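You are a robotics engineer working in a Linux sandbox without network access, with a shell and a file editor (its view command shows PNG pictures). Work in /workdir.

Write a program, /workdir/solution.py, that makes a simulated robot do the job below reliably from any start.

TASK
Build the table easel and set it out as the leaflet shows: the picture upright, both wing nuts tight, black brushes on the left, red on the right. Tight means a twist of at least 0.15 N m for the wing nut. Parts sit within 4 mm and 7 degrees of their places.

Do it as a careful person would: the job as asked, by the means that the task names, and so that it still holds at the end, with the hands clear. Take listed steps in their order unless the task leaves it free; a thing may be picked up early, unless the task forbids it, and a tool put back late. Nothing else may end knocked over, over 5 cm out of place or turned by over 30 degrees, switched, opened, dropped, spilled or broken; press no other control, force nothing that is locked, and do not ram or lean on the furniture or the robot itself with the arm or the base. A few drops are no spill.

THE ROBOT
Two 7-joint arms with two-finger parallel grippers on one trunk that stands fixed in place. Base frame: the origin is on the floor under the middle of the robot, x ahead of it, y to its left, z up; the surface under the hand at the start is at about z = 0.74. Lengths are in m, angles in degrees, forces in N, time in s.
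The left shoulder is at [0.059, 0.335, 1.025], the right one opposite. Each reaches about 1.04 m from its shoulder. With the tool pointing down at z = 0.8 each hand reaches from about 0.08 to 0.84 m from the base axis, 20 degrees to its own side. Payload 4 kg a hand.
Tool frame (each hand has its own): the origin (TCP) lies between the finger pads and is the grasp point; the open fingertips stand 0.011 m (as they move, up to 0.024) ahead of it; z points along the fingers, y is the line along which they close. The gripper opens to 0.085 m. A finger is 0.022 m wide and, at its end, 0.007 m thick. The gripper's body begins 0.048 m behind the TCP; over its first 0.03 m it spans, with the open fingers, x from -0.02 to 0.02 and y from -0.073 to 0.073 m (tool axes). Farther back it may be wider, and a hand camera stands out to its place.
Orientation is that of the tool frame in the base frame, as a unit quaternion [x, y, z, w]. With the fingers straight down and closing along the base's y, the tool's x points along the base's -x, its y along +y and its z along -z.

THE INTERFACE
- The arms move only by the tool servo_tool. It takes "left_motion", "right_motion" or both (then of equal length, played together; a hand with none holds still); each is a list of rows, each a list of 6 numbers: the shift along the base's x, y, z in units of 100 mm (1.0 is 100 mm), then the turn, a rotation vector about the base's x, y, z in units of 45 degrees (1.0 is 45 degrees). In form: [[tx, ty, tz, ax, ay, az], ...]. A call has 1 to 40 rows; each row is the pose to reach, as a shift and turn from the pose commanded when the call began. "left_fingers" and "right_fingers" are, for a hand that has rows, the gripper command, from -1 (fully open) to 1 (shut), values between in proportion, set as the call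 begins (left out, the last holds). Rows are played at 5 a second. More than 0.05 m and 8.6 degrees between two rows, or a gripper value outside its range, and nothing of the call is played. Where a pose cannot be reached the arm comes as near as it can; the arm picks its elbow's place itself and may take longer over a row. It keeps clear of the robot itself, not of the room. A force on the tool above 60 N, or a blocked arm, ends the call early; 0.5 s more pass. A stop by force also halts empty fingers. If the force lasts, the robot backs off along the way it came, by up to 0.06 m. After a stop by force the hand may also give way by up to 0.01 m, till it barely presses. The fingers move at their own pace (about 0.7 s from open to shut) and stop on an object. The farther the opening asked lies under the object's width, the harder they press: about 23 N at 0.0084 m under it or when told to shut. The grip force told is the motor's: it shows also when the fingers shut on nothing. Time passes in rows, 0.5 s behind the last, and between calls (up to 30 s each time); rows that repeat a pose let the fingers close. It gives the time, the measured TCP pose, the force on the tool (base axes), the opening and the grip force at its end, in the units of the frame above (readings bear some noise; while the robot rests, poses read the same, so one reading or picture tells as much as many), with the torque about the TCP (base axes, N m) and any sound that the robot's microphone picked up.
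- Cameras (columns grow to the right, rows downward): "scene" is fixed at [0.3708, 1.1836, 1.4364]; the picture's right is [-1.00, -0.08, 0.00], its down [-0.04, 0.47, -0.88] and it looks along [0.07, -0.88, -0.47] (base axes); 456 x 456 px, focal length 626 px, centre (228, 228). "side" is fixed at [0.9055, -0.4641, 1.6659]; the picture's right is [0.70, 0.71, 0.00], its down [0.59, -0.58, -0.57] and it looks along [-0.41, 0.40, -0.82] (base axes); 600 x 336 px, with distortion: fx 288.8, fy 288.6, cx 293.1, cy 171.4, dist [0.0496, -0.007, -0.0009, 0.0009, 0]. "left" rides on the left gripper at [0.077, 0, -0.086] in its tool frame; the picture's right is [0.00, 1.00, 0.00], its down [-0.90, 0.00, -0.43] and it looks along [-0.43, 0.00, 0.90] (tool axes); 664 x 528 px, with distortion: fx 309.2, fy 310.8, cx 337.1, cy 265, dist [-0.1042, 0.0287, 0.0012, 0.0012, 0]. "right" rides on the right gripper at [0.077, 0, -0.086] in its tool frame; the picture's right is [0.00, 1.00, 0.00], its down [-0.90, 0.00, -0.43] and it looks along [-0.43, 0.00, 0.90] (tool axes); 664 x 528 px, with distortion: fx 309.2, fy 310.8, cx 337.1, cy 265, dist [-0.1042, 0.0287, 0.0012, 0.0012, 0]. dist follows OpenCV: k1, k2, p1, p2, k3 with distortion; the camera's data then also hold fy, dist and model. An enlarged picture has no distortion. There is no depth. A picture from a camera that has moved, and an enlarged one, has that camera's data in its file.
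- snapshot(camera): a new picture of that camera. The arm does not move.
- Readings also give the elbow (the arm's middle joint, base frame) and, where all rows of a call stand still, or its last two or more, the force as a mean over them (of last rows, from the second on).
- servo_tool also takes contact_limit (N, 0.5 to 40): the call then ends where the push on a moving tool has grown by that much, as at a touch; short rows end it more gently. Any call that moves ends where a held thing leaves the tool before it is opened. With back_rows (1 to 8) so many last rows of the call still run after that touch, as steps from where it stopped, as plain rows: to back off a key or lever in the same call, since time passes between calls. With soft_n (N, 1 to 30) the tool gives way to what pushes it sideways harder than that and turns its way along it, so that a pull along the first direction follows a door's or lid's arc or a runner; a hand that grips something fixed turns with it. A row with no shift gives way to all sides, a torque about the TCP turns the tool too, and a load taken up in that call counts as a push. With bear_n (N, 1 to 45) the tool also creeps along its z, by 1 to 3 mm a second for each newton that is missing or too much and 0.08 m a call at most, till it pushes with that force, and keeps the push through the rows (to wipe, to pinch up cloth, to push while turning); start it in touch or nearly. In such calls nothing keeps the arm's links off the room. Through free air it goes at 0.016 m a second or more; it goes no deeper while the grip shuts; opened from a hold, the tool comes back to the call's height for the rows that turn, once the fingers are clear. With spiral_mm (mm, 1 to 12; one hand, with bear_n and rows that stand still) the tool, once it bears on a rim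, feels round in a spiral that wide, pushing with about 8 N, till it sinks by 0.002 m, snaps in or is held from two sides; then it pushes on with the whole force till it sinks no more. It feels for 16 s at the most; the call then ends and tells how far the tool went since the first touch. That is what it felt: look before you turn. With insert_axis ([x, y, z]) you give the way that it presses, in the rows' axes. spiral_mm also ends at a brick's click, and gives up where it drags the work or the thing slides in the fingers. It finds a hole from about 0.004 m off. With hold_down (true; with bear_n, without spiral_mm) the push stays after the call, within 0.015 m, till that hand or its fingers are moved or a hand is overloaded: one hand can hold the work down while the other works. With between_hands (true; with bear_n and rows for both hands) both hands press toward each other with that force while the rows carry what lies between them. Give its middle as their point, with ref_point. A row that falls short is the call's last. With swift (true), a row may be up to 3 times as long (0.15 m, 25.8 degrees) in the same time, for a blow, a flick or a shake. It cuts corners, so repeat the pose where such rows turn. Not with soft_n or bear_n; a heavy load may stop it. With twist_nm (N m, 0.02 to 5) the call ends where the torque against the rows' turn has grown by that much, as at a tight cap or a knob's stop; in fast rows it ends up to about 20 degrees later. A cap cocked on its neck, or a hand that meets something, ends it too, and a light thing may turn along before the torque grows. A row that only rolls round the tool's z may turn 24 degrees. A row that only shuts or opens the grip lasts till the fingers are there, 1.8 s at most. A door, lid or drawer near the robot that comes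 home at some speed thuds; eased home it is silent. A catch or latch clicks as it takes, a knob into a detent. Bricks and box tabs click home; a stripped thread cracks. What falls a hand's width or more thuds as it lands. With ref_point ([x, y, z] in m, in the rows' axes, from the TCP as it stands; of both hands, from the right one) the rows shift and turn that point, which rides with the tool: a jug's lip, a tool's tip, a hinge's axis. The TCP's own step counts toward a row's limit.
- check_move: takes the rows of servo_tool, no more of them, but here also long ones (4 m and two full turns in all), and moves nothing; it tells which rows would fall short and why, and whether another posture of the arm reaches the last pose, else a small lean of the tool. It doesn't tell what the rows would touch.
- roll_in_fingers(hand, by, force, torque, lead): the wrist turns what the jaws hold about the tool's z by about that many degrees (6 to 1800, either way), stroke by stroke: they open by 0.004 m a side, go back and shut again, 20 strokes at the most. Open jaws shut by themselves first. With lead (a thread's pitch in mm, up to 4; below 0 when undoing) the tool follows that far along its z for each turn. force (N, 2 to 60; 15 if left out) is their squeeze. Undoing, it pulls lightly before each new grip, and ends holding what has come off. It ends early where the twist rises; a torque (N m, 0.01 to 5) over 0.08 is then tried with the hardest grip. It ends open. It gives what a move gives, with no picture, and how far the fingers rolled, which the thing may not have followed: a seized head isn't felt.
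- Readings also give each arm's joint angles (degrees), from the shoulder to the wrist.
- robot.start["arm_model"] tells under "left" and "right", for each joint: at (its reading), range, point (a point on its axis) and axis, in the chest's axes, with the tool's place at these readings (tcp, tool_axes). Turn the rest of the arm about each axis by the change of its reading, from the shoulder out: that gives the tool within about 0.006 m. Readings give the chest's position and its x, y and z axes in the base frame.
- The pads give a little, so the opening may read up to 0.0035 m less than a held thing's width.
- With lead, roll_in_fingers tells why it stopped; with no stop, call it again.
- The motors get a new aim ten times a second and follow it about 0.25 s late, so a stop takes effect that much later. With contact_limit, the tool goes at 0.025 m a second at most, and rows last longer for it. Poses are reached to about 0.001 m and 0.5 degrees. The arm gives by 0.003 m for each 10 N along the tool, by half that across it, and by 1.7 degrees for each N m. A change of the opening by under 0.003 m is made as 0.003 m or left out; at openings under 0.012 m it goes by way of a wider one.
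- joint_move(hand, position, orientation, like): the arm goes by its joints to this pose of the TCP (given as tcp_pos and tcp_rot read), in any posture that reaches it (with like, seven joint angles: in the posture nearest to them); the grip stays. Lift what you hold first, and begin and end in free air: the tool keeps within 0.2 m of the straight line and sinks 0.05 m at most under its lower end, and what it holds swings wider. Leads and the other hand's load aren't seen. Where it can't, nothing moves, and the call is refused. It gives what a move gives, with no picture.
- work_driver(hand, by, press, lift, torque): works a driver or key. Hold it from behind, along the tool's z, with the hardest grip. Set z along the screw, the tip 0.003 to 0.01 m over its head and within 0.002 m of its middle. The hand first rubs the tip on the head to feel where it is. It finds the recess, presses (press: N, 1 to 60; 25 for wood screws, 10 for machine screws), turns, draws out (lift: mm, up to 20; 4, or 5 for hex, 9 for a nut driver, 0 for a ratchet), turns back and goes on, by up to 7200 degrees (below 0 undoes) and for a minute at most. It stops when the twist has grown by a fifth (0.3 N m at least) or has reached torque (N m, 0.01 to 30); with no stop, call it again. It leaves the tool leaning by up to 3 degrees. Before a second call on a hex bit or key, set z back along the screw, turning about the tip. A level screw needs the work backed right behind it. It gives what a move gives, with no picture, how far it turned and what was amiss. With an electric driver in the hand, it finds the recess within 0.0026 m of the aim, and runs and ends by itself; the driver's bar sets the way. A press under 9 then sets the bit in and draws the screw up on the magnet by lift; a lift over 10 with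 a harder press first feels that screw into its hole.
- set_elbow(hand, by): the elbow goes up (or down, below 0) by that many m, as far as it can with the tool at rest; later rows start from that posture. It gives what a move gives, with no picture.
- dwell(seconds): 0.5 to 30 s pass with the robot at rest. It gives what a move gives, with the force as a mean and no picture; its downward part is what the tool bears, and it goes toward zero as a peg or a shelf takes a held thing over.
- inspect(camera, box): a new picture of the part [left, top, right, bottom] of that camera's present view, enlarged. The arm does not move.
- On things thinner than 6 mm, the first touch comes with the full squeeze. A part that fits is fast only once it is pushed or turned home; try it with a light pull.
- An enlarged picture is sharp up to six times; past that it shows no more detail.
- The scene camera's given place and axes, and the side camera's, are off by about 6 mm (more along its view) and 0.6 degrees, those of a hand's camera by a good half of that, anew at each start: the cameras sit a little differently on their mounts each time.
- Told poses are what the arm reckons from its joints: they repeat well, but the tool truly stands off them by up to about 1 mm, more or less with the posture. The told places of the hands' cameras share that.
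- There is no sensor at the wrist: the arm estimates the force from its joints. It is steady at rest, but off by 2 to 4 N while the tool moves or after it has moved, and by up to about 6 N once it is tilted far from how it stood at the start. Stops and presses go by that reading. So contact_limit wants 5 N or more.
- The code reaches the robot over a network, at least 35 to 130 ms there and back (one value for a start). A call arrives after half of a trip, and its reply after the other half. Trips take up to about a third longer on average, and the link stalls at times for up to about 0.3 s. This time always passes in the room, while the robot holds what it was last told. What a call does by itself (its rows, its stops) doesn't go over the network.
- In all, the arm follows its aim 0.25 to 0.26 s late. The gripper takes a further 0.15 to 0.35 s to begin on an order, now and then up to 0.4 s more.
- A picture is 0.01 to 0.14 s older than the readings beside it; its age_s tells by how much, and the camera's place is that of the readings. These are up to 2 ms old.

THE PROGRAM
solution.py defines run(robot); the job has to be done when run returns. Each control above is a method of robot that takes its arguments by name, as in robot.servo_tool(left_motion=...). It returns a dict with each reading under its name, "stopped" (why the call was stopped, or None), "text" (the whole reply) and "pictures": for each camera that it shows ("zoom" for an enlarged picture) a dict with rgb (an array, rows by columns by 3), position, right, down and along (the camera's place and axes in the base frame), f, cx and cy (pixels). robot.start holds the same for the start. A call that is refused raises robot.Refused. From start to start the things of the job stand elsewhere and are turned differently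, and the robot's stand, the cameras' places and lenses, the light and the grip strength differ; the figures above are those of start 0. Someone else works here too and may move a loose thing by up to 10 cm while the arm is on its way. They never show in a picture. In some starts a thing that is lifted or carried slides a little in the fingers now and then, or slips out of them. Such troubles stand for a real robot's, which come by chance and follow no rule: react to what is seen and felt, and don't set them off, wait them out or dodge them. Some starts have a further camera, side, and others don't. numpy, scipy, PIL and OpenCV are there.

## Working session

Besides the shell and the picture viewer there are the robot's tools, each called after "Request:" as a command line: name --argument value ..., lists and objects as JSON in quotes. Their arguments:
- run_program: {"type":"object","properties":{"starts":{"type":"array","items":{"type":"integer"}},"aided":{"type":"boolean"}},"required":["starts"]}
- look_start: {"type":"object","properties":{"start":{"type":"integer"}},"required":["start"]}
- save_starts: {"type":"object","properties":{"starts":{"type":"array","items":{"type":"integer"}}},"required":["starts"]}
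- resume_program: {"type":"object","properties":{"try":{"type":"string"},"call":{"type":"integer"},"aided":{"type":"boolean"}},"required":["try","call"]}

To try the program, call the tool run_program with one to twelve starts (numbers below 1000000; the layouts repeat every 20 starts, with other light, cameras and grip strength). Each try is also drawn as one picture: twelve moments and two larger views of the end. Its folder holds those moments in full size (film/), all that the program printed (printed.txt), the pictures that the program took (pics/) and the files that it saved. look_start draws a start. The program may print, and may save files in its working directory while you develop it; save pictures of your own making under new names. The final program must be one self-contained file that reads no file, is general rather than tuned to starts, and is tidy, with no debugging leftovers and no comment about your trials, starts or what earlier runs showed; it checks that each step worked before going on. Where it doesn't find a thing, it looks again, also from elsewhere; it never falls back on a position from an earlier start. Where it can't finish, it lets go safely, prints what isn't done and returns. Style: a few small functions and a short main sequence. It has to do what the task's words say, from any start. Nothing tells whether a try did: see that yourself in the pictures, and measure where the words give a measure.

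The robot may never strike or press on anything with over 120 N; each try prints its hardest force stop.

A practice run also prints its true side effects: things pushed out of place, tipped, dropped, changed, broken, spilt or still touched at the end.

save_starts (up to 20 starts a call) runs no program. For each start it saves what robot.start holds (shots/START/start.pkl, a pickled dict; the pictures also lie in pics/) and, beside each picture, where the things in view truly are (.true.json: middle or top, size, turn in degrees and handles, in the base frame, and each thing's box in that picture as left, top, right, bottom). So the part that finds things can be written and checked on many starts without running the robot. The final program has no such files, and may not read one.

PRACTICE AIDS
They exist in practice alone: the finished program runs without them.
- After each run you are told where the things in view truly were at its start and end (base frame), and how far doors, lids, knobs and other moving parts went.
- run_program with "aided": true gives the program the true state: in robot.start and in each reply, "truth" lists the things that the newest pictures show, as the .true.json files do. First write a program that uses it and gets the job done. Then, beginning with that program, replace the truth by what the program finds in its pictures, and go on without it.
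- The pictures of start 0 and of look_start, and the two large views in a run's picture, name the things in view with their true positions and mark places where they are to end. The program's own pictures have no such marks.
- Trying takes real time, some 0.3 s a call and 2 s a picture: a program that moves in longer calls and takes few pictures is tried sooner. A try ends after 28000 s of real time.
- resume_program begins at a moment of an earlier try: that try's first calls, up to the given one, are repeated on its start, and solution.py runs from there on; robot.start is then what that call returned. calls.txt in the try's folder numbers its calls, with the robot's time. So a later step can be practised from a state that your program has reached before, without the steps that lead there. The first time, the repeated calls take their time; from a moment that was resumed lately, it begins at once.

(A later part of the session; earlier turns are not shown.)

```bash
cd /workdir; cat dev/e_hand.py dev/f_survey.py
```

```text
# ----------------------------------------------------------------------------------------------
# The hands and what stands around them
# ----------------------------------------------------------------------------------------------
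class Trouble(Exception):
    """A step did not work."""


class Part:
    def __init__(self, kind, pose):
        self.kind, self.pose, self.shape = kind, pose, SHAPES[kind]
        self.seat = None        # once it is built in, its place in the base's frame

    @property
    def boxes(self):
        return self.pose @ self.shape.boxes


class Bench:
    """All that is known of the table."""

    def __init__(self, robot):
        self.parts = []
        self.clutter = NO_BOXES
        self.table = Shape().solid((0, -1000, 640), (1300, 1000, 740)).boxes
        self.hands = {side: Hand(robot, side, self) for side in SIDES}

    def all(self, kind):
        return [part for part in self.parts if part.kind == kind]

    @property
    def base(self):
        return self.all('base')[0]

    def screens(self, *but):
        """The boxes of the parts, which may hide things from a camera."""
        return np.concatenate([NO_BOXES] + [part.boxes for part in self.parts if part not in but])

    def obstacles(self, hand, *but):
        return np.concatenate([self.screens(hand.load, *but), self.table, self.clutter, hand.other.boxes()])


class Hand:
    """One arm with its gripper and camera. pose is where the tool is meant to be, felt where it reads."""

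    def __init__(self, robot, side, bench):
        self.robot, self.side, self.bench = robot, side, bench
        self.chain = Chain(robot.start, side)
        self.mount, self.bias = np.zeros(6), np.eye(4)
        self.lens = View(robot.start['pictures'][side], self.mount)
        self.load = None                        # the part in the fingers
        self.hold = self.taken = None           # its pose in the tool's frame: now, and as it was taken
        self.read(robot.start)
        self.pose = self.felt

    @property
    def other(self):
        return self.bench.hands['left' if self.side == 'right' else 'right']

    @property
    def felt(self):
        return self.told @ self.bias

    def boxes(self):
        """The gripper in the base frame."""
        return self.felt @ gripper_boxes(round(self.opening, 3))

    def read(self, reply):
        self.told = shift(*reply[self.side + '_tcp_pos'])
        self.told[:3, :3] = Rotation.from_quat(reply[self.side + '_tcp_rot']).as_matrix()
        self.joints = np.array(reply[self.side + '_joint angles'], float)
        self.force = np.array(reply[self.side + '_ft_force'], float)
        self.torque = np.array(reply[self.side + '_ft_torque'], float)
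        self.opening = reply[self.side + '_opening']
        if self.load:
            self.load.pose = self.felt @ self.hold

    def follow(self, poses, **options):
        """Plays one row for each pose. Gives the reason if it was stopped."""
        for first in range(0, len(poses), 40):
            some = poses[first:first + 40]
            rows = [[*(place_of(pose) - place_of(self.pose)) * 10, *turn_of(pose @ inv(self.pose)) / 45] for pose in some]
            reply = self.robot.servo_tool(**{self.side + '_motion': np.round(rows, 6).tolist()}, **options)
            self.read(reply)
            astray = reply['stopped'] or 'bear_n' in options or 'soft_n' in options
            self.pose = self.felt if astray else some[-1]
            if reply['stopped']:
                return reply['stopped']
        return None

    def go(self, *poses, step=0.025, **options):
        return self.follow(path_through([self.pose, *poses], step)[1:], **options)

    def fingers(self, opening):
        command = float(np.clip(1 - 2 * opening / FULL_OPENING, -1, 1))
        self.follow([self.pose], **{self.side + '_fingers': command})

    def look(self, points=None):
        """A new picture from this hand's camera, enlarged about the points if they fill little of it."""
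        box = None
        if points is not None:
            self.lens.told = self.felt @ CAMERA
            pixels = self.lens.project(points)
            middle, half = (pixels.max(axis=0) + pixels.min(axis=0)) / 2, np.ptp(pixels, axis=0) / 2 + 12
            half = np.array(self.lens.size) / 2 * max(0.2, *(2 * half / self.lens.size))
            if half[0] < 0.4 * self.lens.size[0]:
                middle = np.clip(middle, half, self.lens.size - half)
                box = [int(value) for value in (*middle - half, *middle + half)]
        if box:
            picture = self.robot.inspect(camera=self.side, box=box)['pictures']['zoom']
        else:
            picture = self.robot.snapshot(camera=self.side)['pictures'][self.side]
        view = View(picture, self.mount)
        self.bias = inv(self.told) @ view.told @ inv(CAMERA)
        self.settle()
        view.screens = np.concatenate([self.boxes()[:11], self.other.boxes()])
        if self.load:
            self.load.pose = self.felt @ self.hold
        return view

    def settle(self):
        """With the tool in free air, brings the pose that it is meant to have nearer to the one that it has."""
        distance, angle = apart(self.pose, self.felt)
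        self.pose = self.felt if distance > 2 * MM or angle > 0.8 else line(self.pose, self.felt, distance / 3.5 + 1e-9)[0]

    def travel(self, goal, then=()):
        """Takes the tool to the goal by a clear way, in a posture that lets it go on through the poses in then."""
        self.mind_other_arm()
        wanted, cost = self.chain.best_posture([goal, *then], self.joints)
        if not np.isfinite(cost):
            raise Trouble('the arm cannot reach there')
        onward = path_through([goal, *then], 0.1, 20)
        is_clear = self.clear_test(goal)
        for out, back in self.detours(goal, is_clear):
            leave, cross, arrive = line(self.pose, out, 0.03), line(out, back, 0.04), line(back, goal, 0.03)
            start, strain = self.chain.track(self.joints, leave)
            if not np.isfinite(strain[0]) or not is_clear(line(out, back, 0.015, 4)):
                continue
            end, strain = self.chain.track(start, cross + arrive)
            if np.isfinite(strain[0]) and self.chain.track(end, onward)[1][0] < cost + 0.6:
                stop = self.follow(leave * (out is not self.pose) + cross + arrive * (back is not goal))
                break
            end, strain = self.chain.track(wanted, line(goal, back, 0.03))
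            postures = np.linspace(start[0], end[0], int(np.abs(end - start).max() / 3) + 2)
            if np.isfinite(strain[0] + self.chain.strain(postures).max()) and is_clear(self.chain.forward(postures)[0]):
                stop = self.follow(leave * (out is not self.pose)) or self.swing(end[0]) or self.go(back, goal, step=0.03)
                break
        else:
            raise Trouble('there is no clear way for the arm')
        if stop or apart(self.felt, goal)[0] > 6 * MM:
            self.pose = self.felt
            trace('short', goal, self.felt, self.joints, wanted)
            raise Trouble(stop or 'the arm fell short')
        self.settle()

    def mind_other_arm(self):
        self.chain.avoid = np.concatenate([self.other.chain.column, self.other.chain.limbs(self.other.joints)[0]])

    def clear_test(self, goal):
        """A test for poses on the way to the goal: they keep 2 cm from things, less only near its two ends."""
        body, obstacles = gripper_boxes(round(self.opening, 3)), self.bench.obstacles(self)
        if self.load:
            body = np.concatenate([body, self.hold @ self.load.shape.boxes])
        ends = [(place_of(end), clearance(end @ body, obstacles) - 1.5 * MM) for end in (self.pose, goal)]

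        def margin(pose):
            return min(0.02, *(gap + 0.06 * np.linalg.norm(place_of(pose) - place) for place, gap in ends))

        return lambda poses: all(clearance(pose @ body, obstacles, 0.021) > margin(pose) for pose in poses)

    def detours(self, goal, is_clear):
        """Pairs of poses above or before the tool and the goal, the shortest way first."""
        lifts = [(0, 0, up) for up in (0.03, 0.07, 0.12, 0.18, 0.26)]
        lifts += [(-back, 0, up) for back, up in ((0.03, 0.03), (0.07, 0.07), (0.12, 0.12), (0.12, 0.2), (0.1, 0), (0.2, 0.06))]
        outs, backs = ([end] + [moved(end, lift) for lift in lifts if is_clear(line(end, moved(end, lift), 0.015))]
                       for end in (self.pose, goal))
        return sorted(itertools.product(outs, backs), key=lambda pair: sum(
            np.linalg.norm(place_of(a) - place_of(b)) for a, b in zip((self.pose, *pair), (*pair, goal))))

    def swing(self, posture):
        """Moves the joints straight to the posture, a piece at a time."""
        for step in np.linspace(self.joints, posture, int(np.abs(posture - self.joints).max() / 70) + 2)[1:]:
            pose = self.chain.forward(step)[0][0]
            reply = self.robot.joint_move(hand=self.side, position=place_of(pose).tolist(), like=step.tolist(),
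                                          orientation=Rotation.from_matrix(pose[:3, :3]).as_quat().tolist())
            self.read(reply)
            self.pose = self.felt
            if reply['stopped']:
                return reply['stopped']
        return None

    def travel_to_easiest(self, goals):
        """Goes to one of the goals; the earlier ones in the list are the better."""
        body, obstacles = gripper_boxes(round(self.opening, 3)), self.bench.obstacles(self)
        goals = [goal for goal in goals if self.chain.may_reach([goal]) and clearance(goal @ body, obstacles) > 0.02]
        self.mind_other_arm()
        costs = [self.chain.best_posture([goal], self.joints)[1] + 0.03 * rank for rank, goal in enumerate(goals)]
        if not goals:
            raise Trouble('there is no room for the hand')
        self.travel(goals[np.argmin(costs)])

    @property
    def yaw(self):
        return yaw_of(self.pose @ ry(180))

    def go_and_look(self, target, distance, yaws=None, leans=(10, 25, -10, 40), points=None):
        """A view of the target from about that distance, the wrist leant toward the shoulder."""
        yaws = self.yaw + np.array([0, 35, -35, 80, -80, 180]) if yaws is None else yaws
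        axis = unit(np.cross(Z, self.chain.points[1] - target))
        eye = place_of(CAMERA) + distance * unit((-0.26, 0, 0.97))
        self.travel_to_easiest([shift(*target) @ turn(axis * lean) @ pointing(yaw, 0) @ shift(*-eye)
                                for lean in leans for yaw in yaws])
        return self.look(points)

    def rise_to(self, x, y, z):
        """Goes to that place, pointing down."""
        self.travel_to_easiest([shift(x, y, z) @ pointing(self.yaw + more, 0) for more in (0, 25, -25, 60, -60)])

    def park(self):
        """Takes the hand out of the other's way."""
        place = np.array([0.38, 0.45 * SIDES[self.side], 1.1])
        if np.linalg.norm(place_of(self.pose) - place) > 0.03:
            self.rise_to(*place)


# ----------------------------------------------------------------------------------------------
# Finding things
# ----------------------------------------------------------------------------------------------
CELL = 0.002
CELLS = np.stack(np.meshgrid(np.arange(0.1, 1.05, CELL), np.arange(-0.8, 0.8, CELL), [0.0], indexing='ij'), -1)[:, :, 0]


def top_view(view, height):
    """The view's colours at the cells of a level plane, the table's grey as 1, and which cells it shows."""
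    points = CELLS + height * Z
    pixels = view.project(points)
    colours = view.sample(view.rgb, pixels).astype(np.float32) + 4
    shown = view.inside(pixels) & ~hidden_cells(view, height, view.screens)
    grey = shown & (colours.max(axis=2) < 1.3 * colours.min(axis=2)) & (colours.min(axis=2) > 60)
    return colours / np.median(colours[grey if grey.any() else shown], axis=0), shown


def hidden_cells(view, height, boxes):
    """The cells of a level plane that the boxes hide from the view."""
    eye, mask = place_of(view.pose), np.zeros(CELLS.shape[:2], np.uint8)
    for corners in corners_of(boxes).reshape(-1, 8, 3):
        if height < corners[:, 2].max() and corners[:, 2].min() < eye[2]:
            cast = eye + (corners - eye) * (eye[2] - height) / np.clip(eye[2] - corners[:, 2:], 0.005, eye[2] - height)
            cv2.fillConvexPoly(mask, cv2.convexHull(np.round((cast - CELLS[0, 0])[:, 1::-1] / CELL).astype(np.int32)), 1)
    return mask > 0


def is_wood(colours):
    return colours[..., 0] > 1.28 * colours[..., 2]


def is_felt(colours):
    return (colours[..., 1] > 1.05 * colours[..., 0]) & (colours[..., 1] > 0.95 * colours[..., 2]) & (colours[..., 0] < 0.6)


def vote(views, height, test):
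    """For each cell, the share of the views that show it which find the test true."""
    tops = [top_view(view, height) for view in views]
    return sum(shown & test(colours) for colours, shown in tops) / np.maximum(1, sum(shown for _, shown in tops))


def find_rectangle(votes, size, band, allowed=True):
    """The pose of a rectangle that has the votes in a band inside its outline and none outside, and its score."""
    best, pose = -np.inf, None
    offsets = np.stack(np.meshgrid(*[np.arange(-110, 111) * CELL] * 2, [0.0], indexing='ij'), -1)[:, :, 0]
    for yaw in range(-40, 41, 2):
        over = (np.abs(carry(rz(-yaw), offsets))[..., :2] - np.array(size) / 2).max(axis=2)
        inner, border = (over < 0) & (over > -band), (over >= 0) & (over < 0.014)
        scores = cv2.filter2D(votes, -1, inner / inner.sum() - border / border.sum(), borderType=cv2.BORDER_CONSTANT)
        scores = scores * allowed
        if scores.max() > best:
            best, pose = scores.max(), shift(*CELLS.reshape(-1, 3)[scores.argmax()] + 0.74 * Z) @ rz(yaw)
    return pose, best


def locate(views, shape, guess, reach, turning, screens=NO_BOXES):
    """A shape that lies flat within reach mm and turning degrees of the guess: its pose and the views' support."""
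    step = max(1.0, reach / 8)
    pose, _ = search(views, shape, guess, grid((reach, step), (reach, step), None, None, None, (turning, step * 0.6)), step, screens)
    return refine(views, shape, pose, (step * 2, step * 2, 0.3, 0.05, 0.05, step), (step + 1, 2, 1, 0.7), screens)


def find_base(bench):
    """Looks over the table with both hands till the base is found."""
    views = []
    for ahead in (0.42, 0.52, 0.32):
        for side, hand in bench.hands.items():
            hand.rise_to(ahead, 0.24 * SIDES[side], 1.15)
        views += [hand.look() for hand in bench.hands.values()]
        pose, score = find_rectangle(vote(views, 0.76, is_wood), (0.2, 0.3), 0.1)
        if score > 0.5:
            bench.parts.append(Part('base', pose))
            return views
    raise Trouble('the base was not found')


def calibrate(hand):
    """Finds how the hand's camera sits on its mount, from its fingers and from views of the base all round."""
    base, views, places = hand.bench.base, [], []
    first, way = hand.yaw, np.sign(hand.joints[6])
    for yaw, distance, leans in ((140, 0.32, (10, 25, -5)), (80, 0.26, (30, 15, 0)), (20, 0.3, (15, 30, 0))):
        views.append(hand.go_and_look(carry(base.pose, (0, 0, 0.03)), distance, first + way * (yaw + np.array([0, 25])), leans))
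        pose, _ = search(views[-1:], base.shape, base.pose, grid((22, 2), (22, 2), (8, 8), None, None, (3, 1.5)), 2)
        places.append(place_of(refine(views[-1:], base.shape, pose, (4, 4, 8, 0.3, 0.3, 2), (4, 3, 2, 1))[0]))
    terms = np.concatenate([np.c_[np.eye(3)[:, :2], -view.pose[:3, :3]] for view in views])
    solution = np.linalg.lstsq(terms, np.concatenate(places - base.pose[2, 3] * Z), rcond=None)[0]
    hand.mount[:3] += solution[2:] / MM
    guess = shift(*solution[:2], base.pose[2, 3]) @ rz(yaw_of(pose))
    base.pose, support = refine(views, base.shape, guess, (3, 3, 0.3, 0.02, 0.02, 2), (3, 2, 1.5, 1, 0.7),
                                fingers=pad_shape(hand.opening))
    trace('calibrate', hand.side, hand.mount, base.pose, support)
    if support < 0.5:
        raise Trouble('the base does not look as it should')
    return views


def find_tray(bench, hand, kind, middle, views):
    """The tray on that hand's side of the base, and the parts packed in it."""
    beside = (CELLS[..., 1] - bench.base.pose[1, 3]) * SIDES[hand.side] > 0.2
    pose, score = find_rectangle(vote(views, 0.748, is_felt), (0.26, 0.22), 0.02, beside)
    pose = pose @ at(-middle)
    view = hand.go_and_look(carry(pose, (-0.02, 0, 0)), 0.42)
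    packed = np.concatenate([place @ SHAPES[name].boxes for name, place in PACKED[kind]])
    pose, _ = search([view], SHAPES[kind], pose, grid((78, 3), (15, 3), None, None, None, (4, 2)), 2.5)
    pose, support = locate([view], SHAPES[kind], pose, 6, 2, pose @ packed)
    trace(kind, pose, score, support)
    bench.parts += [Part(kind, pose)] + [Part(name, pose @ place) for name, place in PACKED[kind]]
    return view


def survey(bench):
    left, right = bench.hands['left'], bench.hands['right']
    views = find_base(bench)
    left.park()
    views += calibrate(right)
    views.append(find_tray(bench, right, 'small tray', -23, views))
    right.park()
    views += calibrate(left)
    views.append(find_tray(bench, left, 'wood tray', -35, views))
    return views
```

```bash
cd /workdir; cat dev/g_grips.py dev/h_handling.py
```

```text
# ----------------------------------------------------------------------------------------------
# Choosing grips
# ----------------------------------------------------------------------------------------------
class Grip:
    """The tool's pose in a part's frame. The pads lie about the point and reach under mm below it."""

    def __init__(self, point, yaw, tilt, width, under, cost=0.0, play=14, roll=0):
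        sine, cosine = np.sin(np.radians(max(abs(tilt), 0.01))), np.cos(np.radians(tilt))
        behind = under * sine / cosine
        ahead = min(under * cosine / sine, 22 / cosine - behind)
        way = 1 if tilt >= 0 else -1
        corner = at(*point) @ rz(yaw) @ rx(roll) @ at(way * (behind - ahead) / 2, 0, -under)
        self.pose = corner @ pointing(0, tilt) @ at(-11 * way, 0, -finger_tip(width * MM))
        self.width, self.open, self.cost = width * MM, (width + play) * MM, cost


def slat_grips(width, height, unders, end, middle=True, play=10):
    """Across a slat, at its middle or, leaning outward, at either end."""
    grips = [Grip((0, 0, height), yaw, tilt, width, under, abs(tilt) / 60 - under / 30, play)
             for yaw in (-90, 90) for tilt in (0, -20, 20, -35, 35) for under in unders if middle]
    return grips + [Grip((0, side * end, height), -90 * side * np.sign(tilt), tilt, width, under,
                         0.5 + abs(tilt) / 100 - under / 30, play)
                    for side in (-1, 1) for tilt in (38, 48, 58, -55, -62) for under in unders]


class Handling:
    """How a kind of part is handled, in mm and in its own frame.

    It is lifted by lift and taken home by step, but let go drop short of its seat. turns are the poses,
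    from its seat, in which it may be put in."""

    def __init__(self, grips, lift, step, turns=(np.eye(4),), drop=0.0):
        self.grips, self.lift, self.turns, self.drop = grips, lift * MM, turns, drop * MM
        self.way, self.depth = unit(step), np.linalg.norm(step) * MM

    def short_of(self, seat, distance):
        return seat @ shift(*-distance * self.way)


ROUND = range(-180, 180, 30)
SPINS = [rz(angle) for angle in ROUND]
HANDLING = {
    'upright': Handling([Grip((0, 0, height), 0, tilt, 18, 14, abs(tilt - 50) / 40 + height / 200, 20)
                         for height in (125, 145) for tilt in (42, 50, 58)], 45, (0, 0, -30)),
    'peg': Handling([Grip((-18, 0, 0), 0, tilt, 14, 8, abs(tilt - 40) / 60 + abs(roll) / 40, 10, roll)
                     for tilt in (15, 24, 33, 42) for roll in (0, -20, 20)],
                    25, (26, 0, 0), [rx(angle) for angle in range(-60, 61, 15)]),
    'ledge': Handling(slat_grips(48, 9, (7.5,), 82, middle=False, play=6), 40, (0, 0, -148)),
    'picture': Handling([Grip((0, y, 95), yaw, tilt, 12, 10, abs(tilt) / 60 + abs(y) / 60, 12)
                         for yaw in (-90, 90) for tilt in (0, -15, 15, -28, 28) for y in (0, -22, 22)],
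                        45, (0, 0, -12), [at(-6) @ ry(-lean) @ at(6) for lean in (1, 5, 9)]),
    'clamp bar': Handling(slat_grips(48, 7, (5.5, 11), 70), 35, (0, 0, -27)),
    'head rail': Handling(slat_grips(24, 5, (3.5, 9), 62), 30, (0, 0, -21)),
    'washer': Handling([Grip((0, 0, 1), yaw, tilt, 18, 3.5, abs(tilt) / 60, 10)
                        for yaw in ROUND for tilt in (0, -20, 20, -35, 35)], 25, (0, 0, -11), SPINS, 3.5),
    'palette': Handling([Grip((0, 0, 9), yaw, tilt, 46, 6, abs(tilt) / 60, 10)
                         for yaw in (-90, 90) for tilt in (0, -15, 15, -30, 30)], 30, (0, 0, -6), [rz(0), rz(180)]),
    'pot': Handling([Grip((0, 0, 30), yaw, tilt, 44, 14, abs(tilt) / 80)
                     for yaw in ROUND for tilt in (0, -25, 25, -45, 45)], 50, (0, 0, -10), SPINS),
    'brush': Handling([Grip((0, 0, 95), yaw, tilt, 10.4, 12, abs(tilt - 50) / 40)
                       for yaw in ROUND for tilt in (42, 50, 58)], 50, (0, 0, -35), SPINS),
}
HOVER = 0.012       # the gap before a seat's mouth at which a part is lined up
READY = 0.06        # how far the fingers stand back from a part before they take it


def crowding(poses, opening, obstacles):
    """A cost for how near to things the gripper comes at the poses."""
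    gripper = gripper_boxes(round(opening, 3))
    tips = min(clearance(pose @ gripper[[0, 1, 5, 6]], obstacles, 0.004) for pose in poses)
    body = min(clearance(pose @ np.delete(gripper, [0, 1, 5, 6], axis=0), obstacles, 0.015) for pose in poses)
    return np.inf if tips < 0.4 * MM or body < 2 * MM else (0.004 - tips) * 100 + (0.015 - body) * 80


def stations(part, grip, goal):
    """The tool's poses from before the part is taken to after it is let go."""
    how = HANDLING[part.kind]
    taken, placed = part.pose @ grip.pose, how.short_of(goal, how.drop) @ grip.pose
    hovering = how.short_of(goal, how.depth + HOVER) @ grip.pose
    return [taken @ shift(z=-READY), taken, moved(taken, how.lift * Z), hovering, placed, placed @ shift(z=-0.04)]


def plan(bench, part, seat, grips=None, sides=SIDES):
    """The best hand and grip for taking the part to its seat, and the turn that it is put in with."""
    obstacles = np.concatenate([bench.screens(part), bench.table, bench.clutter])
    turns, options = HANDLING[part.kind].turns, []
    for grip in grips or HANDLING[part.kind].grips:
        if clearance(grip.pose @ gripper_boxes(round(grip.width, 3))[10:], part.shape.boxes) < 2 * MM:
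            continue
        taking = grip.cost + crowding(stations(part, grip, seat)[:2], grip.open, obstacles)
        taking += crowding([part.pose @ grip.pose], grip.width, obstacles)
        for turned in turns if np.isfinite(taking) else ():
            poses = stations(part, grip, seat @ turned)
            swing = apart(seat @ turned, part.pose)[1] / 150
            if swing > 0.8 and len(turns) > 3:
                continue
            placing = crowding(path_through(poses[3:], 0.05), grip.width + 8 * MM, obstacles)
            for side in sides:
                across = max(0, (bench.base.pose[1, 3] - part.pose[1, 3]) * SIDES[side]) * 6
                options.append((taking + placing + swing + across, side, grip, turned, poses))
    best = (np.inf,)
    for cost, side, grip, turned, poses in sorted(options, key=lambda option: option[0]):
        if cost >= best[0] - 0.2:
            break
        hand = bench.hands[side]
        hand.chain.avoid = hand.other.chain.column
        if hand.chain.may_reach(poses):
            best = min(best, (cost + hand.chain.best_posture(poses, hand.joints)[1], hand, grip, turned), key=lambda option: option[0])
    if not np.isfinite(best[0]):
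        raise Trouble(f'no grip on the {part.kind} is within reach')
    trace('plan', part.kind, best[0], best[1].side, best[2].pose, best[3])
    return best[1:]


# ----------------------------------------------------------------------------------------------
# Taking a part and putting it in its seat
# ----------------------------------------------------------------------------------------------
def see_lying(hand, part, view):
    """Corrects the pose of a part that stands about where it was last seen. Gives the view's support."""
    old = part.pose
    part.pose, support = relocate([view], part.shape, part.pose, (2, 2, 0.4, 0.4, 0.4, 1.5),
                                  grid((6, 1), (6, 1), None, None, None, (3, 1)), hand.bench.screens(part))
    trace('lying', part.kind, inv(old) @ part.pose, support)
    return support


def see_held(hand, view):
    """Corrects how the load sits in the fingers: near how it was taken, unless it has clearly slid."""
    shape, screens = Shape().include(hand.load.shape, hand.taken), hand.bench.screens(hand.load)
    pose, support = refine([view], shape, hand.felt, (0.7, 0.3, 0.7, 0.3, 0.6, 0.3), (2, 1, 0.7), screens)
    slid, better = (pose, support) if support > 0.85 else relocate(
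        [view], shape, pose, (2, 0.3, 2, 0.3, 3, 0.3), grid((6, 1), None, (6, 1), None, (8, 1)), screens)
    trace('held', hand.load.kind, inv(hand.felt) @ pose, support, *((inv(hand.felt) @ slid, better) if better > support + 0.04 else ()))
    hand.hold = inv(hand.felt) @ pose @ hand.taken
    if better > support + 0.12:
        hand.hold = hand.taken = inv(hand.felt) @ slid @ hand.taken
    hand.load.pose = hand.felt @ hand.hold
    return max(support, better)


def see_easel(hand, view):
    """Corrects the pose of the base and of all that is built on it. Gives the view's support."""
    bench, base = hand.bench, hand.bench.base
    built = [base] + [part for part in bench.parts if part.seat is not None]
    whole, screens = Shape(), bench.screens(*built)
    for part in built:
        whole.include(part.shape, inv(base.pose) @ part.pose)
    pose, support = refine([view], whole, base.pose, (1.5, 1.5, 0.5, 0.1, 0.1, 0.4), screens=screens)
    if support < 0.55 and view.focal[0] < 1.1 * hand.lens.focal[0]:
        other = locate([view], whole, base.pose, 24, 8, screens)
        pose, support = other if other[1] > support + 0.15 else (pose, support)
    change = pose @ inv(base.pose)
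    trace('base', inv(base.pose) @ pose, support)
    for part in built:
        part.pose = change @ part.pose
        if part.kind == 'upright':
            socket = base.pose @ part.seat
            top = carry(inv(socket) @ part.pose, 0.2 * Z)
            guess = socket @ turn(np.degrees(np.cross(Z, top / 0.2))) @ rz(yaw_of(inv(socket) @ part.pose))
            part.pose, seen = refine([view], part.shape, guess, (0.4, 0.4, 0.3, 0.5, 0.5, 0.5), screens=bench.screens(part))
            trace('  upright', inv(socket) @ part.pose, seen)
    return support


def seat_of(bench, seat):
    """Where a seat of the base's frame is now. Those on the uprights go with the nearest one, or with both."""
    pose, local = bench.base.pose @ seat, carry(inv(FOOT), place_of(seat))
    uprights = [part for part in bench.all('upright') if part.seat is not None and part.seat[1, 3] * local[1] > -1e-4]
    if abs(local[0]) > 0.02 or local[2] < 0.03 or not uprights:
        return pose
    ends = [carry(part.pose, local[2] * Z) - carry(bench.base.pose @ part.seat, local[2] * Z) for part in uprights]
    twist = np.degrees((ends[-1] - ends[0]) @ pose[:3, 0] / (uprights[0].seat[1, 3] - uprights[-1].seat[1, 3] + 1e-9))
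    return moved(pose, np.mean(ends, axis=0)) @ rz(twist)


def take(hand, part, grip, then):
    """Takes the part with that grip and lifts it."""
    hand.fingers(grip.open)
    hand.travel(part.pose @ grip.pose @ shift(z=-READY), then)
    if see_lying(hand, part, hand.look(corners_of(part.boxes))) < 0.3:
        raise Trouble(f'the {part.kind} is not where it was')
    taken = part.pose @ grip.pose
    hand.go(taken @ shift(z=-0.03))
    if hand.go(taken, step=0.005, contact_limit=8):
        raise Trouble(f'the fingers met something on the way to the {part.kind}')
    hand.fingers(0)
    trace('gripped', hand.opening * 1000, grip.width * 1000, hand.force)
    if not -4.5 * MM < hand.opening - grip.width < 2 * MM:
        raise Trouble(f'the fingers missed the {part.kind}')
    off = inv(hand.felt) @ taken
    hand.load, hand.hold = part, shift(*place_of(off) * (1, 0, 1)) @ ry(turn_of(off)[1]) @ inv(grip.pose)
    hand.taken = hand.hold
    hand.go(moved(hand.pose, HANDLING[part.kind].lift * Z), step=0.008)
    trace('lifted', hand.opening * 1000, hand.force, hand.torque)


def line_up(hand, seat, turned):
    """Brings the load up to the mouth of its seat, correcting by eye as it goes. Gives the load's pose at home."""
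    how = HANDLING[hand.load.kind]
    view = hand.look()
    for gap in (7, 3.5, 7, 3.5, 7, 3.5, None):
        see_held(hand, view)
        see_easel(hand, view)
        goal = seat_of(hand.bench, seat) @ turned
        off = inv(goal) @ hand.load.pose
        trace('off', off)
        near = -place_of(off) @ how.way < how.depth + 5 * MM
        if near and np.linalg.norm(np.cross(place_of(off), how.way)) < 1.3 * MM and np.linalg.norm(turn_of(off)) < 1.2:
            return goal
        if gap is None:
            raise Trouble(f'the {hand.load.kind} could not be lined up')
        hand.go(how.short_of(goal, how.depth + gap * MM) @ inv(hand.hold), step=0.004)
        corners = corners_of(hand.load.boxes)
        view = hand.look(np.concatenate([corners, corners + 0.02 * goal[:3, :3] @ how.way]))


def feed(hand, goal, short, step, limit):
    """Moves the load toward its goal till that much is left or it touches. Gives the way that is left."""
    how = HANDLING[hand.load.kind]
    left = -place_of(inv(goal) @ hand.load.pose) @ how.way
    poses = [how.short_of(goal, distance) @ inv(hand.hold) for distance in (max(left - 1.5 * MM, short), short)]
    stop = hand.go(*poses, step=step, contact_limit=limit)
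    left = -place_of(inv(goal) @ hand.load.pose) @ how.way
    trace('feed', left * 1000, stop and 'stop', hand.force @ goal[:3, :3], hand.torque @ goal[:3, :3], inv(goal) @ hand.load.pose)
    return left


def shove(hand, goal, way, limit):
    """Pushes the tool along the way to the goal with up to limit N, making up for the arm's give. Then it eases off."""
    calm, trim = hand.force, np.zeros(3)
    give = hand.chain.give(hand.joints, way)
    for _ in range(40):
        error = place_of(goal) - place_of(hand.felt)
        left, push = error @ way, (calm - hand.force) @ way
        trace('  shove', left * 1000, push, (error - left * way) * 1000, calm - hand.force - push * way)
        STIFF.append((hand.joints, hand.force - calm, hand.pose, hand.felt))
        if left < 0.3 * MM or push > limit:
            break
        trim += 0.3 * (error - left * way)
        ahead = (place_of(hand.pose) - place_of(goal)) @ way + min(left + 1.5 * MM, 3 * MM)
        if hand.go(moved(goal, ahead * way + trim + (give - (give @ way) * way) * (push + 2) * (push > 1.5)), step=2 * MM):
            raise Trouble('the push was stopped')
    hand.go(hand.felt, step=3 * MM)
    return left


def press_peg_home(hand, seat):
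    """Pushes on the peg's head with the leading edge of the shut fingertips."""
    home = seat_of(hand.bench, seat)
    way, slant = home[:3, 0], shift(*carry(home, -0.016 * X) - place_of(hand.pose)) @ hand.pose
    pushing = slant @ at(11, 0, -finger_tip(0) + 1)
    hand.go(moved(hand.pose, -0.02 * way), step=0.008)
    hand.go(moved(pushing, -0.027 * way), step=0.008)
    hand.fingers(0)
    left = shove(hand, moved(pushing, 1.5 * MM * way), way, 36)
    hand.go(moved(hand.pose, -0.006 * way))
    return left


def put_in(hand, seat, turned):
    """Puts the load in its seat."""
    part, how = hand.load, HANDLING[hand.load.kind]
    goal = line_up(hand, seat, turned)
    if part.kind == 'peg':
        if shove(hand, how.short_of(goal, 14 * MM) @ inv(hand.hold), goal[:3, 0], 15) > 7 * MM:
            raise Trouble('the peg did not enter its hole')
        return
    mouth = max(how.depth - 4 * MM, how.drop)
    if feed(hand, goal, mouth, 0.7 * MM, 6) > mouth + 2.5 * MM:
        raise Trouble(f'the {part.kind} did not enter its seat')
    if mouth > how.drop + 4 * MM:
        feed(hand, goal, how.drop + 4 * MM, 3 * MM, 8)
    feed(hand, goal, how.drop or -4 * MM, 0.7 * MM, 5)


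def let_go(hand, opening):
    hand.fingers(opening)
    hand.load = None
    hand.go(hand.pose @ shift(z=-0.02), step=0.005)
    hand.go(hand.pose @ shift(z=-0.04))


def hold_base_down(hand, busy, line_y):
    """Presses the base onto the table, clear of the other hand's poses and near the line that it pushes along."""
    bench, side = hand.bench, SIDES[hand.side]
    others = np.concatenate([pose @ gripper_boxes(0.025) for pose in busy])
    around = np.concatenate([bench.screens(bench.base, hand.other.load), bench.clutter, (bench.base.pose @ bench.base.shape.boxes)[1:2]])
    hand.mind_other_arm()
    options = []
    for (x, y), lean, yaw in itertools.product(((-62, 112), (-62, 30), (-15, 60), (-15, 90), (-62, -30)), (5, 15, 25), (-90, 90, 180)):
        pose = bench.base.pose @ at(x, y * side, 18.4 + 11 * np.sin(np.radians(lean))) @ rx(-lean * side) @ pointing(yaw * side, 0) @ at(z=-24.3)
        poses = [pose @ shift(z=-READY), pose]
        gap = min(clearance(pose @ gripper_boxes(0.0), others, 0.05) for pose in poses)
        if gap > 0.02 and hand.chain.may_reach(poses):
            cost = crowding(poses, 0.0, around) + abs(y * side * MM - line_y) * 8 + (0.05 - gap) * 30 + lean / 20
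            options.append((cost + hand.chain.best_posture(poses, hand.joints)[1], poses))
    cost, (ready, pose) = min(options, key=lambda option: option[0], default=(np.inf, (None, None)))
    if not np.isfinite(cost):
        raise Trouble('there is no room to hold the base')
    hand.fingers(0)
    hand.travel(ready, [pose])
    hand.go(pose @ shift(z=-0.005), step=0.015)
    hand.follow([hand.pose] * 8, bear_n=38, hold_down=True)
    trace('hold', cost, inv(bench.base.pose) @ pose, hand.force, inv(pose) @ hand.felt)


def fit(bench, part, seat):
    """Takes a part and puts it in a seat of the base's frame."""
    how = HANDLING[part.kind]
    hand, grip, turned = plan(bench, part, seat_of(bench, seat))
    hand.other.park()
    poses = stations(part, grip, seat_of(bench, seat) @ turned)
    take(hand, part, grip, poses[1:])
    hand.travel(poses[3], poses[4:])
    checkpoint(bench, 'hover ' + part.kind)
    if part.kind == 'peg':
        hold_base_down(hand.other, poses[3:], seat[1, 3])
    put_in(hand, seat, turned)
    if part.kind == 'peg':
        hand.fingers(grip.width + 9 * MM)
        hand.load = None
        press_peg_home(hand, seat)
        hand.other.go(hand.other.pose @ shift(z=-READY), step=0.015)
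        hand.other.pose = hand.other.felt
    let_go(hand, grip.width + 9 * MM)
    part.seat, part.pose = seat, seat_of(bench, seat) @ (turned if len(how.turns) != 3 else np.eye(4))
    view = hand.look()
    see_easel(hand, view)
    pose, support = refine([view], part.shape, part.pose, (2, 2, 2, 1.5, 1.5, 1.5), screens=bench.screens(part))
    trace('seated', part.kind, inv(part.pose) @ pose, support)
    checkpoint(bench, 'done ' + part.kind)
```

```bash
cd /workdir; cat dev/devtail.py dev/main.py dev/show.py dev/log.sh dev/build.sh dev/plantest.py dev/tools.py dev/mont.py; ls runs; nproc
```

```text
import pickle, time, re
np.set_printoptions(precision=2, suppress=True, linewidth=200)
def fmt(v):
    if isinstance(v, np.ndarray) and v.shape == (4, 4):
        return '<%s|%s>' % (' '.join('%.1f' % x for x in v[:3, 3] * 1000), ' '.join('%.1f' % x for x in turn_of(v)))
    if isinstance(v, (float, np.floating)): return '%.3g' % v
    return str(v)
class Spy:
    def __init__(self, robot):
        self.r = robot; self.n = 0; self.t = robot.start.get('time', 0); self.views = []
        self.start = robot.start; self.Refused = robot.Refused; self.last = robot.start
    def odd(self, name, text):
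        text = text.replace('the force on the tool changed by as much as was asked', 'TOUCH').replace("; the commanded pose now lies on the row's line, as far along as the tool got", '')
        trace('  *', name, text[:400])
    def __getattr__(self, name):
        def call(**kw):
            r = getattr(self.r, name)(**kw); self.n += 1; self.t = r.get('time', self.t)
            if 'time' in r: self.last = r
            odd = [l for l in r.get('text', '').split('\n') if l.strip() and not re.match(r'(time|left_|right_|chest|picture|Picture|\w+ joints allow)', l.strip())]
            if odd and name not in ('snapshot', 'inspect'): self.odd(name, ' / '.join(odd))
            return r
        return call
SPY = None
LOGF = []
STIFF = []
def trace(*a):
    LOGF.append('[%d %.0fs] ' % (SPY.n if SPY else 0, SPY.t if SPY else 0) + ' '.join(fmt(v) for v in a))
    if not SPY: print(LOGF[-1])
def state_of(bench):
    return dict(parts=[{k: v for k, v in vars(p).items() if k != 'shape'} for p in bench.parts], clutter=bench.clutter,
                hands={s: dict(mount=h.mount.copy(), bias=h.bias, pose=h.pose, hold=h.hold, taken=h.taken, opening=h.opening, joints=h.joints,
                               load=bench.parts.index(h.load) if h.load else None) for s, h in bench.hands.items()})
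def restore(bench, st):
    bench.parts = []
    for d in st['parts']:
        p = Part(d['kind'], d['pose']); vars(p).update(d); bench.parts.append(p)
    bench.clutter = st['clutter']
    for s, d in st['hands'].items():
        h = bench.hands[s]; h.mount[:] = d['mount']; h.bias, h.pose, h.hold = d['bias'], d['pose'], d['hold']
        h.taken = d.get('taken')
        h.load = bench.parts[d['load']] if d['load'] is not None else None
STATES = {}
LOOKS = []
_look = Hand.look
def look(self, *a, **k):
    v = _look(self, *a, **k)
    LOOKS.append(dict(n=SPY.n, side=self.side, screens=v.screens, state=state_of(self.bench)))
    return v
Hand.look = look
def checkpoint(bench, name):
    STATES[SPY.n] = state_of(bench); trace('=== checkpoint', name)
def dev_run(robot, body, resume=None):
    global SPY
    SPY = Spy(robot)
    if resume:
        old = pickle.load(open('/workdir/runs/%s/dev.pkl' % resume[0], 'rb'))
        SPY.start = {**old['start'], **{k: v for k, v in robot.start.items() if k != 'pictures'}}
        SPY.start['pictures'] = old['start']['pictures']; SPY.start['arm_model'] = old['start']['arm_model']; SPY.n = resume[1]
        STATES.update({k: v for k, v in old['states'].items() if k <= resume[1]})
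    t0 = time.time()
    try:
        bench = Bench(SPY)
        if resume: restore(bench, old['states'][resume[1]])
        body(bench)
    except Exception:
        import traceback; e = traceback.format_exc(); trace('EXC', ' < '.join(re.findall(r'line (\d+, in \w+)', e)[::-1][:6]), e.strip().split('\n')[-1]); print(LOGF[-1][-300:])
    trace('real', time.time() - t0, 'cpu', time.process_time()); print(LOGF[-1])
    open('log.txt', 'w').write('\n'.join(LOGF) + '\n')
    pickle.dump(dict(start=SPY.start, states=STATES, looks=LOOKS, stiff=STIFF), open('dev.pkl', 'wb'))
SEATS=[('upright',0,FOOT@at(0,-60)),('upright',1,FOOT@at(0,60)),('peg',0,FOOT@at(-9,60,50)),('peg',1,FOOT@at(-9,-60,50)),('ledge',0,FOOT@at(-7,0,57)),('picture',0,FOOT@at(-15.5,0,73)),('clamp bar',0,FOOT@at(-7,0,178)),('head rail',0,FOOT@at(0,0,205)),('washer',0,FOOT@at(0,60,215)),('washer',1,FOOT@at(0,-60,215)),('palette',0,at(-62.2,0,18.4)),('brush',0,at(72,128.2,18.4)),('brush',2,at(18,128.2,18.4)),('brush',1,at(72,-128.2,18.4)),('brush',3,at(18,-128.2,18.4))]
def body(bench):
    if not bench.parts:
        survey(bench); checkpoint(bench,'survey')
    for kind,i,seat in SEATS[:10]:
        p=bench.all(kind)[i]
        if p.seat is None: fit(bench,p,seat)
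def run(robot): dev_run(robot, body, RESUME)
RESUME=('009_start0',77)
# show.py run cols zoom kind[:i]|all n1 n2 ... : views with the model overlay, cropped about a part
exec(open('/workdir/dev/tools.py').read())
D=load_run(sys.argv[1]); cols=int(sys.argv[2]); size=int(sys.argv[3]); what=sys.argv[4]; ims=[]
for a in sys.argv[5:]:
    plain=a.endswith('p'); n=int(a.rstrip('p'))
    v=view_at(D,n); later=[l for l in D['looks'] if l['n']>n]
    b=bench_at(D,v.state); k=1
    if what!='all':
        kind,i,half=(what.split(':')+['0','40'])[:3] if what.count(':')<2 else what.split(':')
        p=b.all(kind)[int(i)]; c=v.project(corners_of(p.boxes).mean(0)[None])[0]; r=float(half)*MM*v.focal[0]/np.linalg.norm(corners_of(p.boxes).mean(0)-place_of(v.pose))
        k=size/(2*r)
    else: k=size/v.size[0]
    k=min(k,8)
    im=cv2.resize(np.ascontiguousarray(v.rgb[:,:,::-1]),None,fx=k,fy=k,interpolation=cv2.INTER_CUBIC)
    if not plain:
      for p in b.parts:
        P,T=v.contour(p.shape,p.pose,b.screens(p))
        for u,w in v.project(carry(p.pose,P)): cv2.circle(im,(int(round(((u+.5)*k-.5)*16)),int(round(((w+.5)*k-.5)*16))),14,(255,0,255),-1,cv2.LINE_AA,4)
    if what!='all': im=cv2.getRectSubPix(im,(size,size),tuple(map(float,c*k)))
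    cv2.putText(im,str(n),(4,14),0,.5,(0,255,255),1); ims.append(im)
sheet(ims,cols)
#!/bin/bash
# log.sh run [pattern]: the run's log without the routine lines
grep -v "  upright <\|^ *[~^]*$\|^    " /workdir/runs/$1*/log.txt | grep -E "${2:-.}" | cut -c1-${W:-230}
#!/bin/bash
# dev build: sources + tracing harness + the given main
cd /workdir; cat dev/[a-z]_*.py dev/devtail.py ${1:-dev/main.py} > solution.py; python3 -c "import ast;ast.parse(open('solution.py').read())"; python3 -m pyflakes solution.py 2>/dev/null | grep -v "imported but\|redefinition" | head
exec(open('dev/tools.py').read())
def truth(n):
    T={}
    for f in glob.glob(f'shots/{n}/pics/*.true.json'):
        for t in json.load(open(f))['things']: T.setdefault(t['name'],set()).add((*t['centre'],t['yaw']+90))
    return {k:sorted(v) for k,v in T.items()}
def make(n):
    S=pickle.load(open(f'shots/{n}/start.pkl','rb')); b=Bench(types.SimpleNamespace(start=S)); T=truth(n)
    P=lambda k,i=0: shift(*T[k][i][:2],.74)@rz(T[k][i][3])
    b.parts.append(Part('base',P('easel base')))
    for kind,k in (('wood tray','easel ledge'),('small tray','four well china palette')):
        b.parts+=[Part(kind,P(k))]+[Part(nm,P(k)@pl) for nm,pl in PACKED[kind]]
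    for i in (0,1): b.parts.append(Part('pot',shift(*T['blue water pot'][i][:2],T['blue water pot'][i][2]-.021)))
    return b
SEATS=[('upright',0,FOOT@at(0,-60)),('upright',1,FOOT@at(0,60)),('peg',0,FOOT@at(-9,60,50)),('peg',1,FOOT@at(-9,-60,50)),('ledge',0,FOOT@at(-7,0,57)),('picture',0,FOOT@at(-15.5,0,73)),('clamp bar',0,FOOT@at(-7,0,178)),('head rail',0,FOOT@at(0,0,205)),('washer',0,FOOT@at(0,60,215)),('washer',1,FOOT@at(0,-60,215)),('palette',0,at(-62.2,0,18.4)),('pot',0,at(-62.2,112.2,18.4)),('pot',1,at(-62.2,-112.2,18.4)),('brush',0,at(72,128.2,18.4)),('brush',2,at(18,128.2,18.4)),('brush',1,at(72,-128.2,18.4)),('brush',3,at(18,-128.2,18.4))]
def desc(T):
    z=T[:3,2]; return 't%.0f>%.0f c%.0f'%(np.degrees(np.arccos(-z[2])),np.degrees(np.arctan2(-z[1],-z[0])),yaw_of(T@ry(180)))
if __name__=='__main__':
  for n in map(int,sys.argv[1:]):
    b=make(n); out=[]; log=[]; trace=lambda *a: log.append(a); t=time.time()
    for kind,i,seat in SEATS:
        p=b.all(kind)[i]; S=b.base.pose@seat
        try:
            h,g,tn=plan(b,p,S); goal=S@tn; poses=stations(p,g,goal); q,c=h.chain.best_posture(poses,h.joints); h.joints=h.chain.track(q,path_through(poses,.1,20))[0][0]
            out.append('%s %s %.1f %s/%s'%(kind[:4],h.side[0],log[-1][2],desc(p.pose@g.pose),desc(goal@g.pose)))
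        except Trouble: out.append(kind[:4]+' FAIL'); goal=S
        p.pose=S
    print(n,'%.0fs'%(time.time()-t),' | '.join(out))
import sys, pickle, glob, os
for f in sorted(glob.glob('/workdir/dev/[a-z]_*.py')):
    exec(compile(open(f).read(),f,'exec'))
exec(open('/workdir/dev/devtail.py').read())
np.set_printoptions(precision=2, suppress=True, linewidth=200)
def draw(view, items, k=1, img=None):
    im = cv2.resize(np.ascontiguousarray(view.rgb[:,:,::-1]),None,fx=k,fy=k,interpolation=cv2.INTER_CUBIC) if img is None else img
    for shape,pose in items:
        P,T=view.contour(shape,pose)
        for u,v in view.project(carry(pose,P)):
            cv2.circle(im,(int(round(((u+.5)*k-.5)*16)),int(round(((v+.5)*k-.5)*16))),16,(255,0,255),-1,cv2.LINE_AA,4)
    return im
def sheet(ims, cols, w=None, out='/tmp/a.png'):
    if w: ims=[cv2.resize(i,(w,int(i.shape[0]*w/i.shape[1])),interpolation=cv2.INTER_AREA) for i in ims]
    w=max(i.shape[1] for i in ims); h=max(i.shape[0] for i in ims); rows=(len(ims)+cols-1)//cols
    M=np.zeros((rows*h,cols*w,3),np.uint8)
    for i,im in enumerate(ims): M[(i//cols)*h:(i//cols)*h+im.shape[0],(i%cols)*w:(i%cols)*w+im.shape[1]]=im
    cv2.imwrite(out,M)
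def ortho(view, frame, xr, yr, res):
    xs=np.arange(xr[1],xr[0],-res); ys=np.arange(yr[1],yr[0],-res)
    G=np.stack(np.meshgrid(xs,ys,indexing='ij'),-1); G=np.concatenate([G,np.zeros_like(G[...,:1])],-1)*MM
    im=np.ascontiguousarray(view.sample(view.rgb,view.project(carry(frame,G)))[:,:,::-1])
    for x in np.arange(np.ceil(xr[0]/20)*20,xr[1],20):
        r=min(im.shape[0]-1,int((xr[1]-x)/res)); im[r,::4]=(255,255,0); cv2.putText(im,f'{x:.0f}',(0,r),0,.35,(255,0,0))
    for y in np.arange(np.ceil(yr[0]/20)*20,yr[1],20):
        c=min(im.shape[1]-1,int((yr[1]-y)/res)); im[::4,c]=(255,255,0); cv2.putText(im,f'{y:.0f}',(c,10),0,.35,(255,0,0))
    return im
def fit_dims(views, build, par, free, mounts=(), reaches=(5,4,3,2,1.5,1,1,.7,.7), per_view=0.0, quiet=False):
    """build(par)->[(shape,pose)]; free names; mounts: arrays adjusted in place; per_view: sigma mm of own camera offsets"""
    par=dict(par); base=[v.mount for v in views]; own=np.zeros((len(views),6))
    m0=[m.copy() for m in mounts]
    def setx(x):
        p=dict(par); p.update(zip(free,x[:len(free)])); k=len(free)
        for m in mounts: m[:]=x[k:k+6]; k+=6
        for i,v in enumerate(views): v.mount=base[i]+(x[k+6*i:k+6*i+6] if per_view else 0)
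        return p
    x=np.r_[[par[k] for k in free],*mounts,own.ravel() if per_view else []]
    w0=np.r_[[1/20]*len(free),*[[1/4]*3+[1/.5]*3]*len(mounts),([1/per_view]*3+[1/(per_view*.15)]*3)*len(views) if per_view else []]
    x0=x.copy()
    for reach in reaches:
        items=build(setx(x)); M=[]
        for vi,v in enumerate(views):
            for ii,(s,T) in enumerate(items):
                P,D=v.contour(s,T,np.concatenate([NO_BOXES]+[T2@s2.boxes for jj,(s2,T2) in enumerate(items) if jj!=ii])); A=s.contour(carry(inv(T),place_of(v.pose)))[0]; idx=np.array([np.abs(A-p_).sum(1).argmin() for p_ in P],int)
                if len(P)==0: continue
                px,n,sc=v.trace(T,P,D); off,st=v.find_edges(px,n,np.maximum(reach*sc,2))
                ok=st>0.05
                M.append((vi,ii,idx[ok],(px+n*off[:,None])[ok],n[ok],sc[ok]))
        def res(x,items=None,only=None,r0=None):
            p=setx(x); items=items or build(p); out=[]
            for j,(vi,ii,idx,q,n,sc) in enumerate(M):
                if only is not None and vi!=only: out.append(r0[j]); continue
                s,T=items[ii]; v=views[vi]
                P=s.contour(carry(inv(T),place_of(v.pose)))[0][idx]
                out.append(((v.project(carry(T,P))-q)*n).sum(1)/sc)
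            return out
        R0=res(x); r=np.concatenate(R0); nf=len(free); nm=nf+6*len(mounts)
        J=np.stack([(np.concatenate(res(x+1e-3*np.eye(len(x))[k],None if k<nf else items,(k-nm)//6 if k>=nm else None,R0))-r)/1e-3 for k in range(len(x))],1)
        d=np.zeros(len(x))
        for it in range(12):
            e=r+J@d; c=max(reach*(0.6 if it<4 else .25),.2); w=1/(1+(e/c)**2)**2/0.3**2
            d=np.linalg.solve(J.T@(J*w[:,None])+np.diag(w0**2),-J.T@(w*r)-w0**2*(x-x0))
        x=x+d
    p=setx(x); e=r+J@d
    if not quiet:
        print('n',len(e),'inl',np.mean(abs(e)<.3).round(2),'med',np.median(abs(e)).round(3)); print({k:round(float(p[k]),2) for k in free}); print(*mounts)
    fit_dims.own=x[nm:].reshape(-1,6)
    for i,v in enumerate(views): v.mount=base[i]
    return p
def tool_of(rd,s):
    T=shift(*rd[s+'_tcp_pos']); T[:3,:3]=Rotation.from_quat(rd[s+'_tcp_rot']).as_matrix(); return T
import json
CAMT=shift(.077,0,-.086)@turn([-19.93,-19.93,88.4])
def from_run(run,n,mount):
    j=json.load(open(f'/workdir/runs/{run}/pics/{n}.json')); j['rgb']=cv2.imread(f'/workdir/runs/{run}/pics/{n}.png')[:,:,::-1]
    return View(j,mount)
def hit(v,px,frame):
    o=carry(inv(frame),place_of(v.pose)); d=v.rays(px)@frame[:3,:3]
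    return (o+d*(-o[2]/d[:,2:]))*1000

def draw_boxes(view,boxes,im,k=1,col=(0,255,0)):
    C=corners_of(boxes).reshape(-1,8,3)
    for c in C:
        for a in range(8):
            for b in (1,2,4):
                if a&b: continue
                P=np.linspace(c[a],c[a|b],8)
                if carry(inv(view.pose),P)[:,2].min()<0.01: continue
                cv2.polylines(im,[((view.project(P)+.5)*k).astype(np.int32)],False,col,1,cv2.LINE_AA)
    return im
import types
def load_run(run):
    d=glob.glob(f'/workdir/runs/{run}*')[0]; D=pickle.load(open(d+'/dev.pkl','rb')); D['dir']=d
    return D
def bench_at(D,st):
    b=Bench(types.SimpleNamespace(start=D['start'])); restore(b,st)
    for s,h in b.hands.items():
        h.opening=st['hands'][s]['opening']; h.joints=st['hands'][s]['joints']; h.told=h.pose@inv(h.bias)
    return b
def view_at(D,n,mount=None):
    l=[l for l in D['looks'] if l['n']==n][0]
    f=sorted(glob.glob(D['dir']+'/pics/*.png'),key=lambda f:int(f.split('/')[-1].split('_')[0]))[-len(D['looks']):][[l['n'] for l in D['looks']].index(n)]; j=json.load(open(f[:-3]+'json')); j['rgb']=cv2.imread(f)[:,:,::-1]
    v=View(j,l['state']['hands'][l['side']]['mount'] if mount is None else mount,l['screens']); v.side=l['side']; v.n=n; v.state=l['state']
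    return v
def views_of(D):
    st=D['states'][max(D['states'])] if D['states'] else D['looks'][-1]['state']
    return [view_at(D,l['n'],st['hands'][l['side']]['mount']) for l in D['looks']]
import sys,cv2,numpy as np
# mont.py out cols width rot files...
out,cols,w,rot=sys.argv[1],int(sys.argv[2]),int(sys.argv[3]),int(sys.argv[4])
ims=[]
for f in sys.argv[5:]:
    im=cv2.imread(f)
    if rot: im=im[::-1,::-1]
    im=cv2.resize(im,(w,int(im.shape[0]*w/im.shape[1])),interpolation=cv2.INTER_AREA if w<im.shape[1] else cv2.INTER_CUBIC)
    cv2.putText(im,f.split('/')[-1][:-4],(4,14),0,0.45,(0,255,255),1)
    ims.append(im)
h=max(i.shape[0] for i in ims); rows=(len(ims)+cols-1)//cols
M=np.zeros((rows*h,cols*w,3),np.uint8)
for i,im in enumerate(ims): M[(i//cols)*h:(i//cols)*h+im.shape[0],(i%cols)*w:(i%cols+1)*w]=im
cv2.imwrite(out,M)
002_start0
003_start0
004_start0
005_start0
006_start0
007_start0
008_start16
008_start2
009_start0
010_start0
011_start0
012_start0
013_start0
014_start0
015_start0
016_start0
2
```

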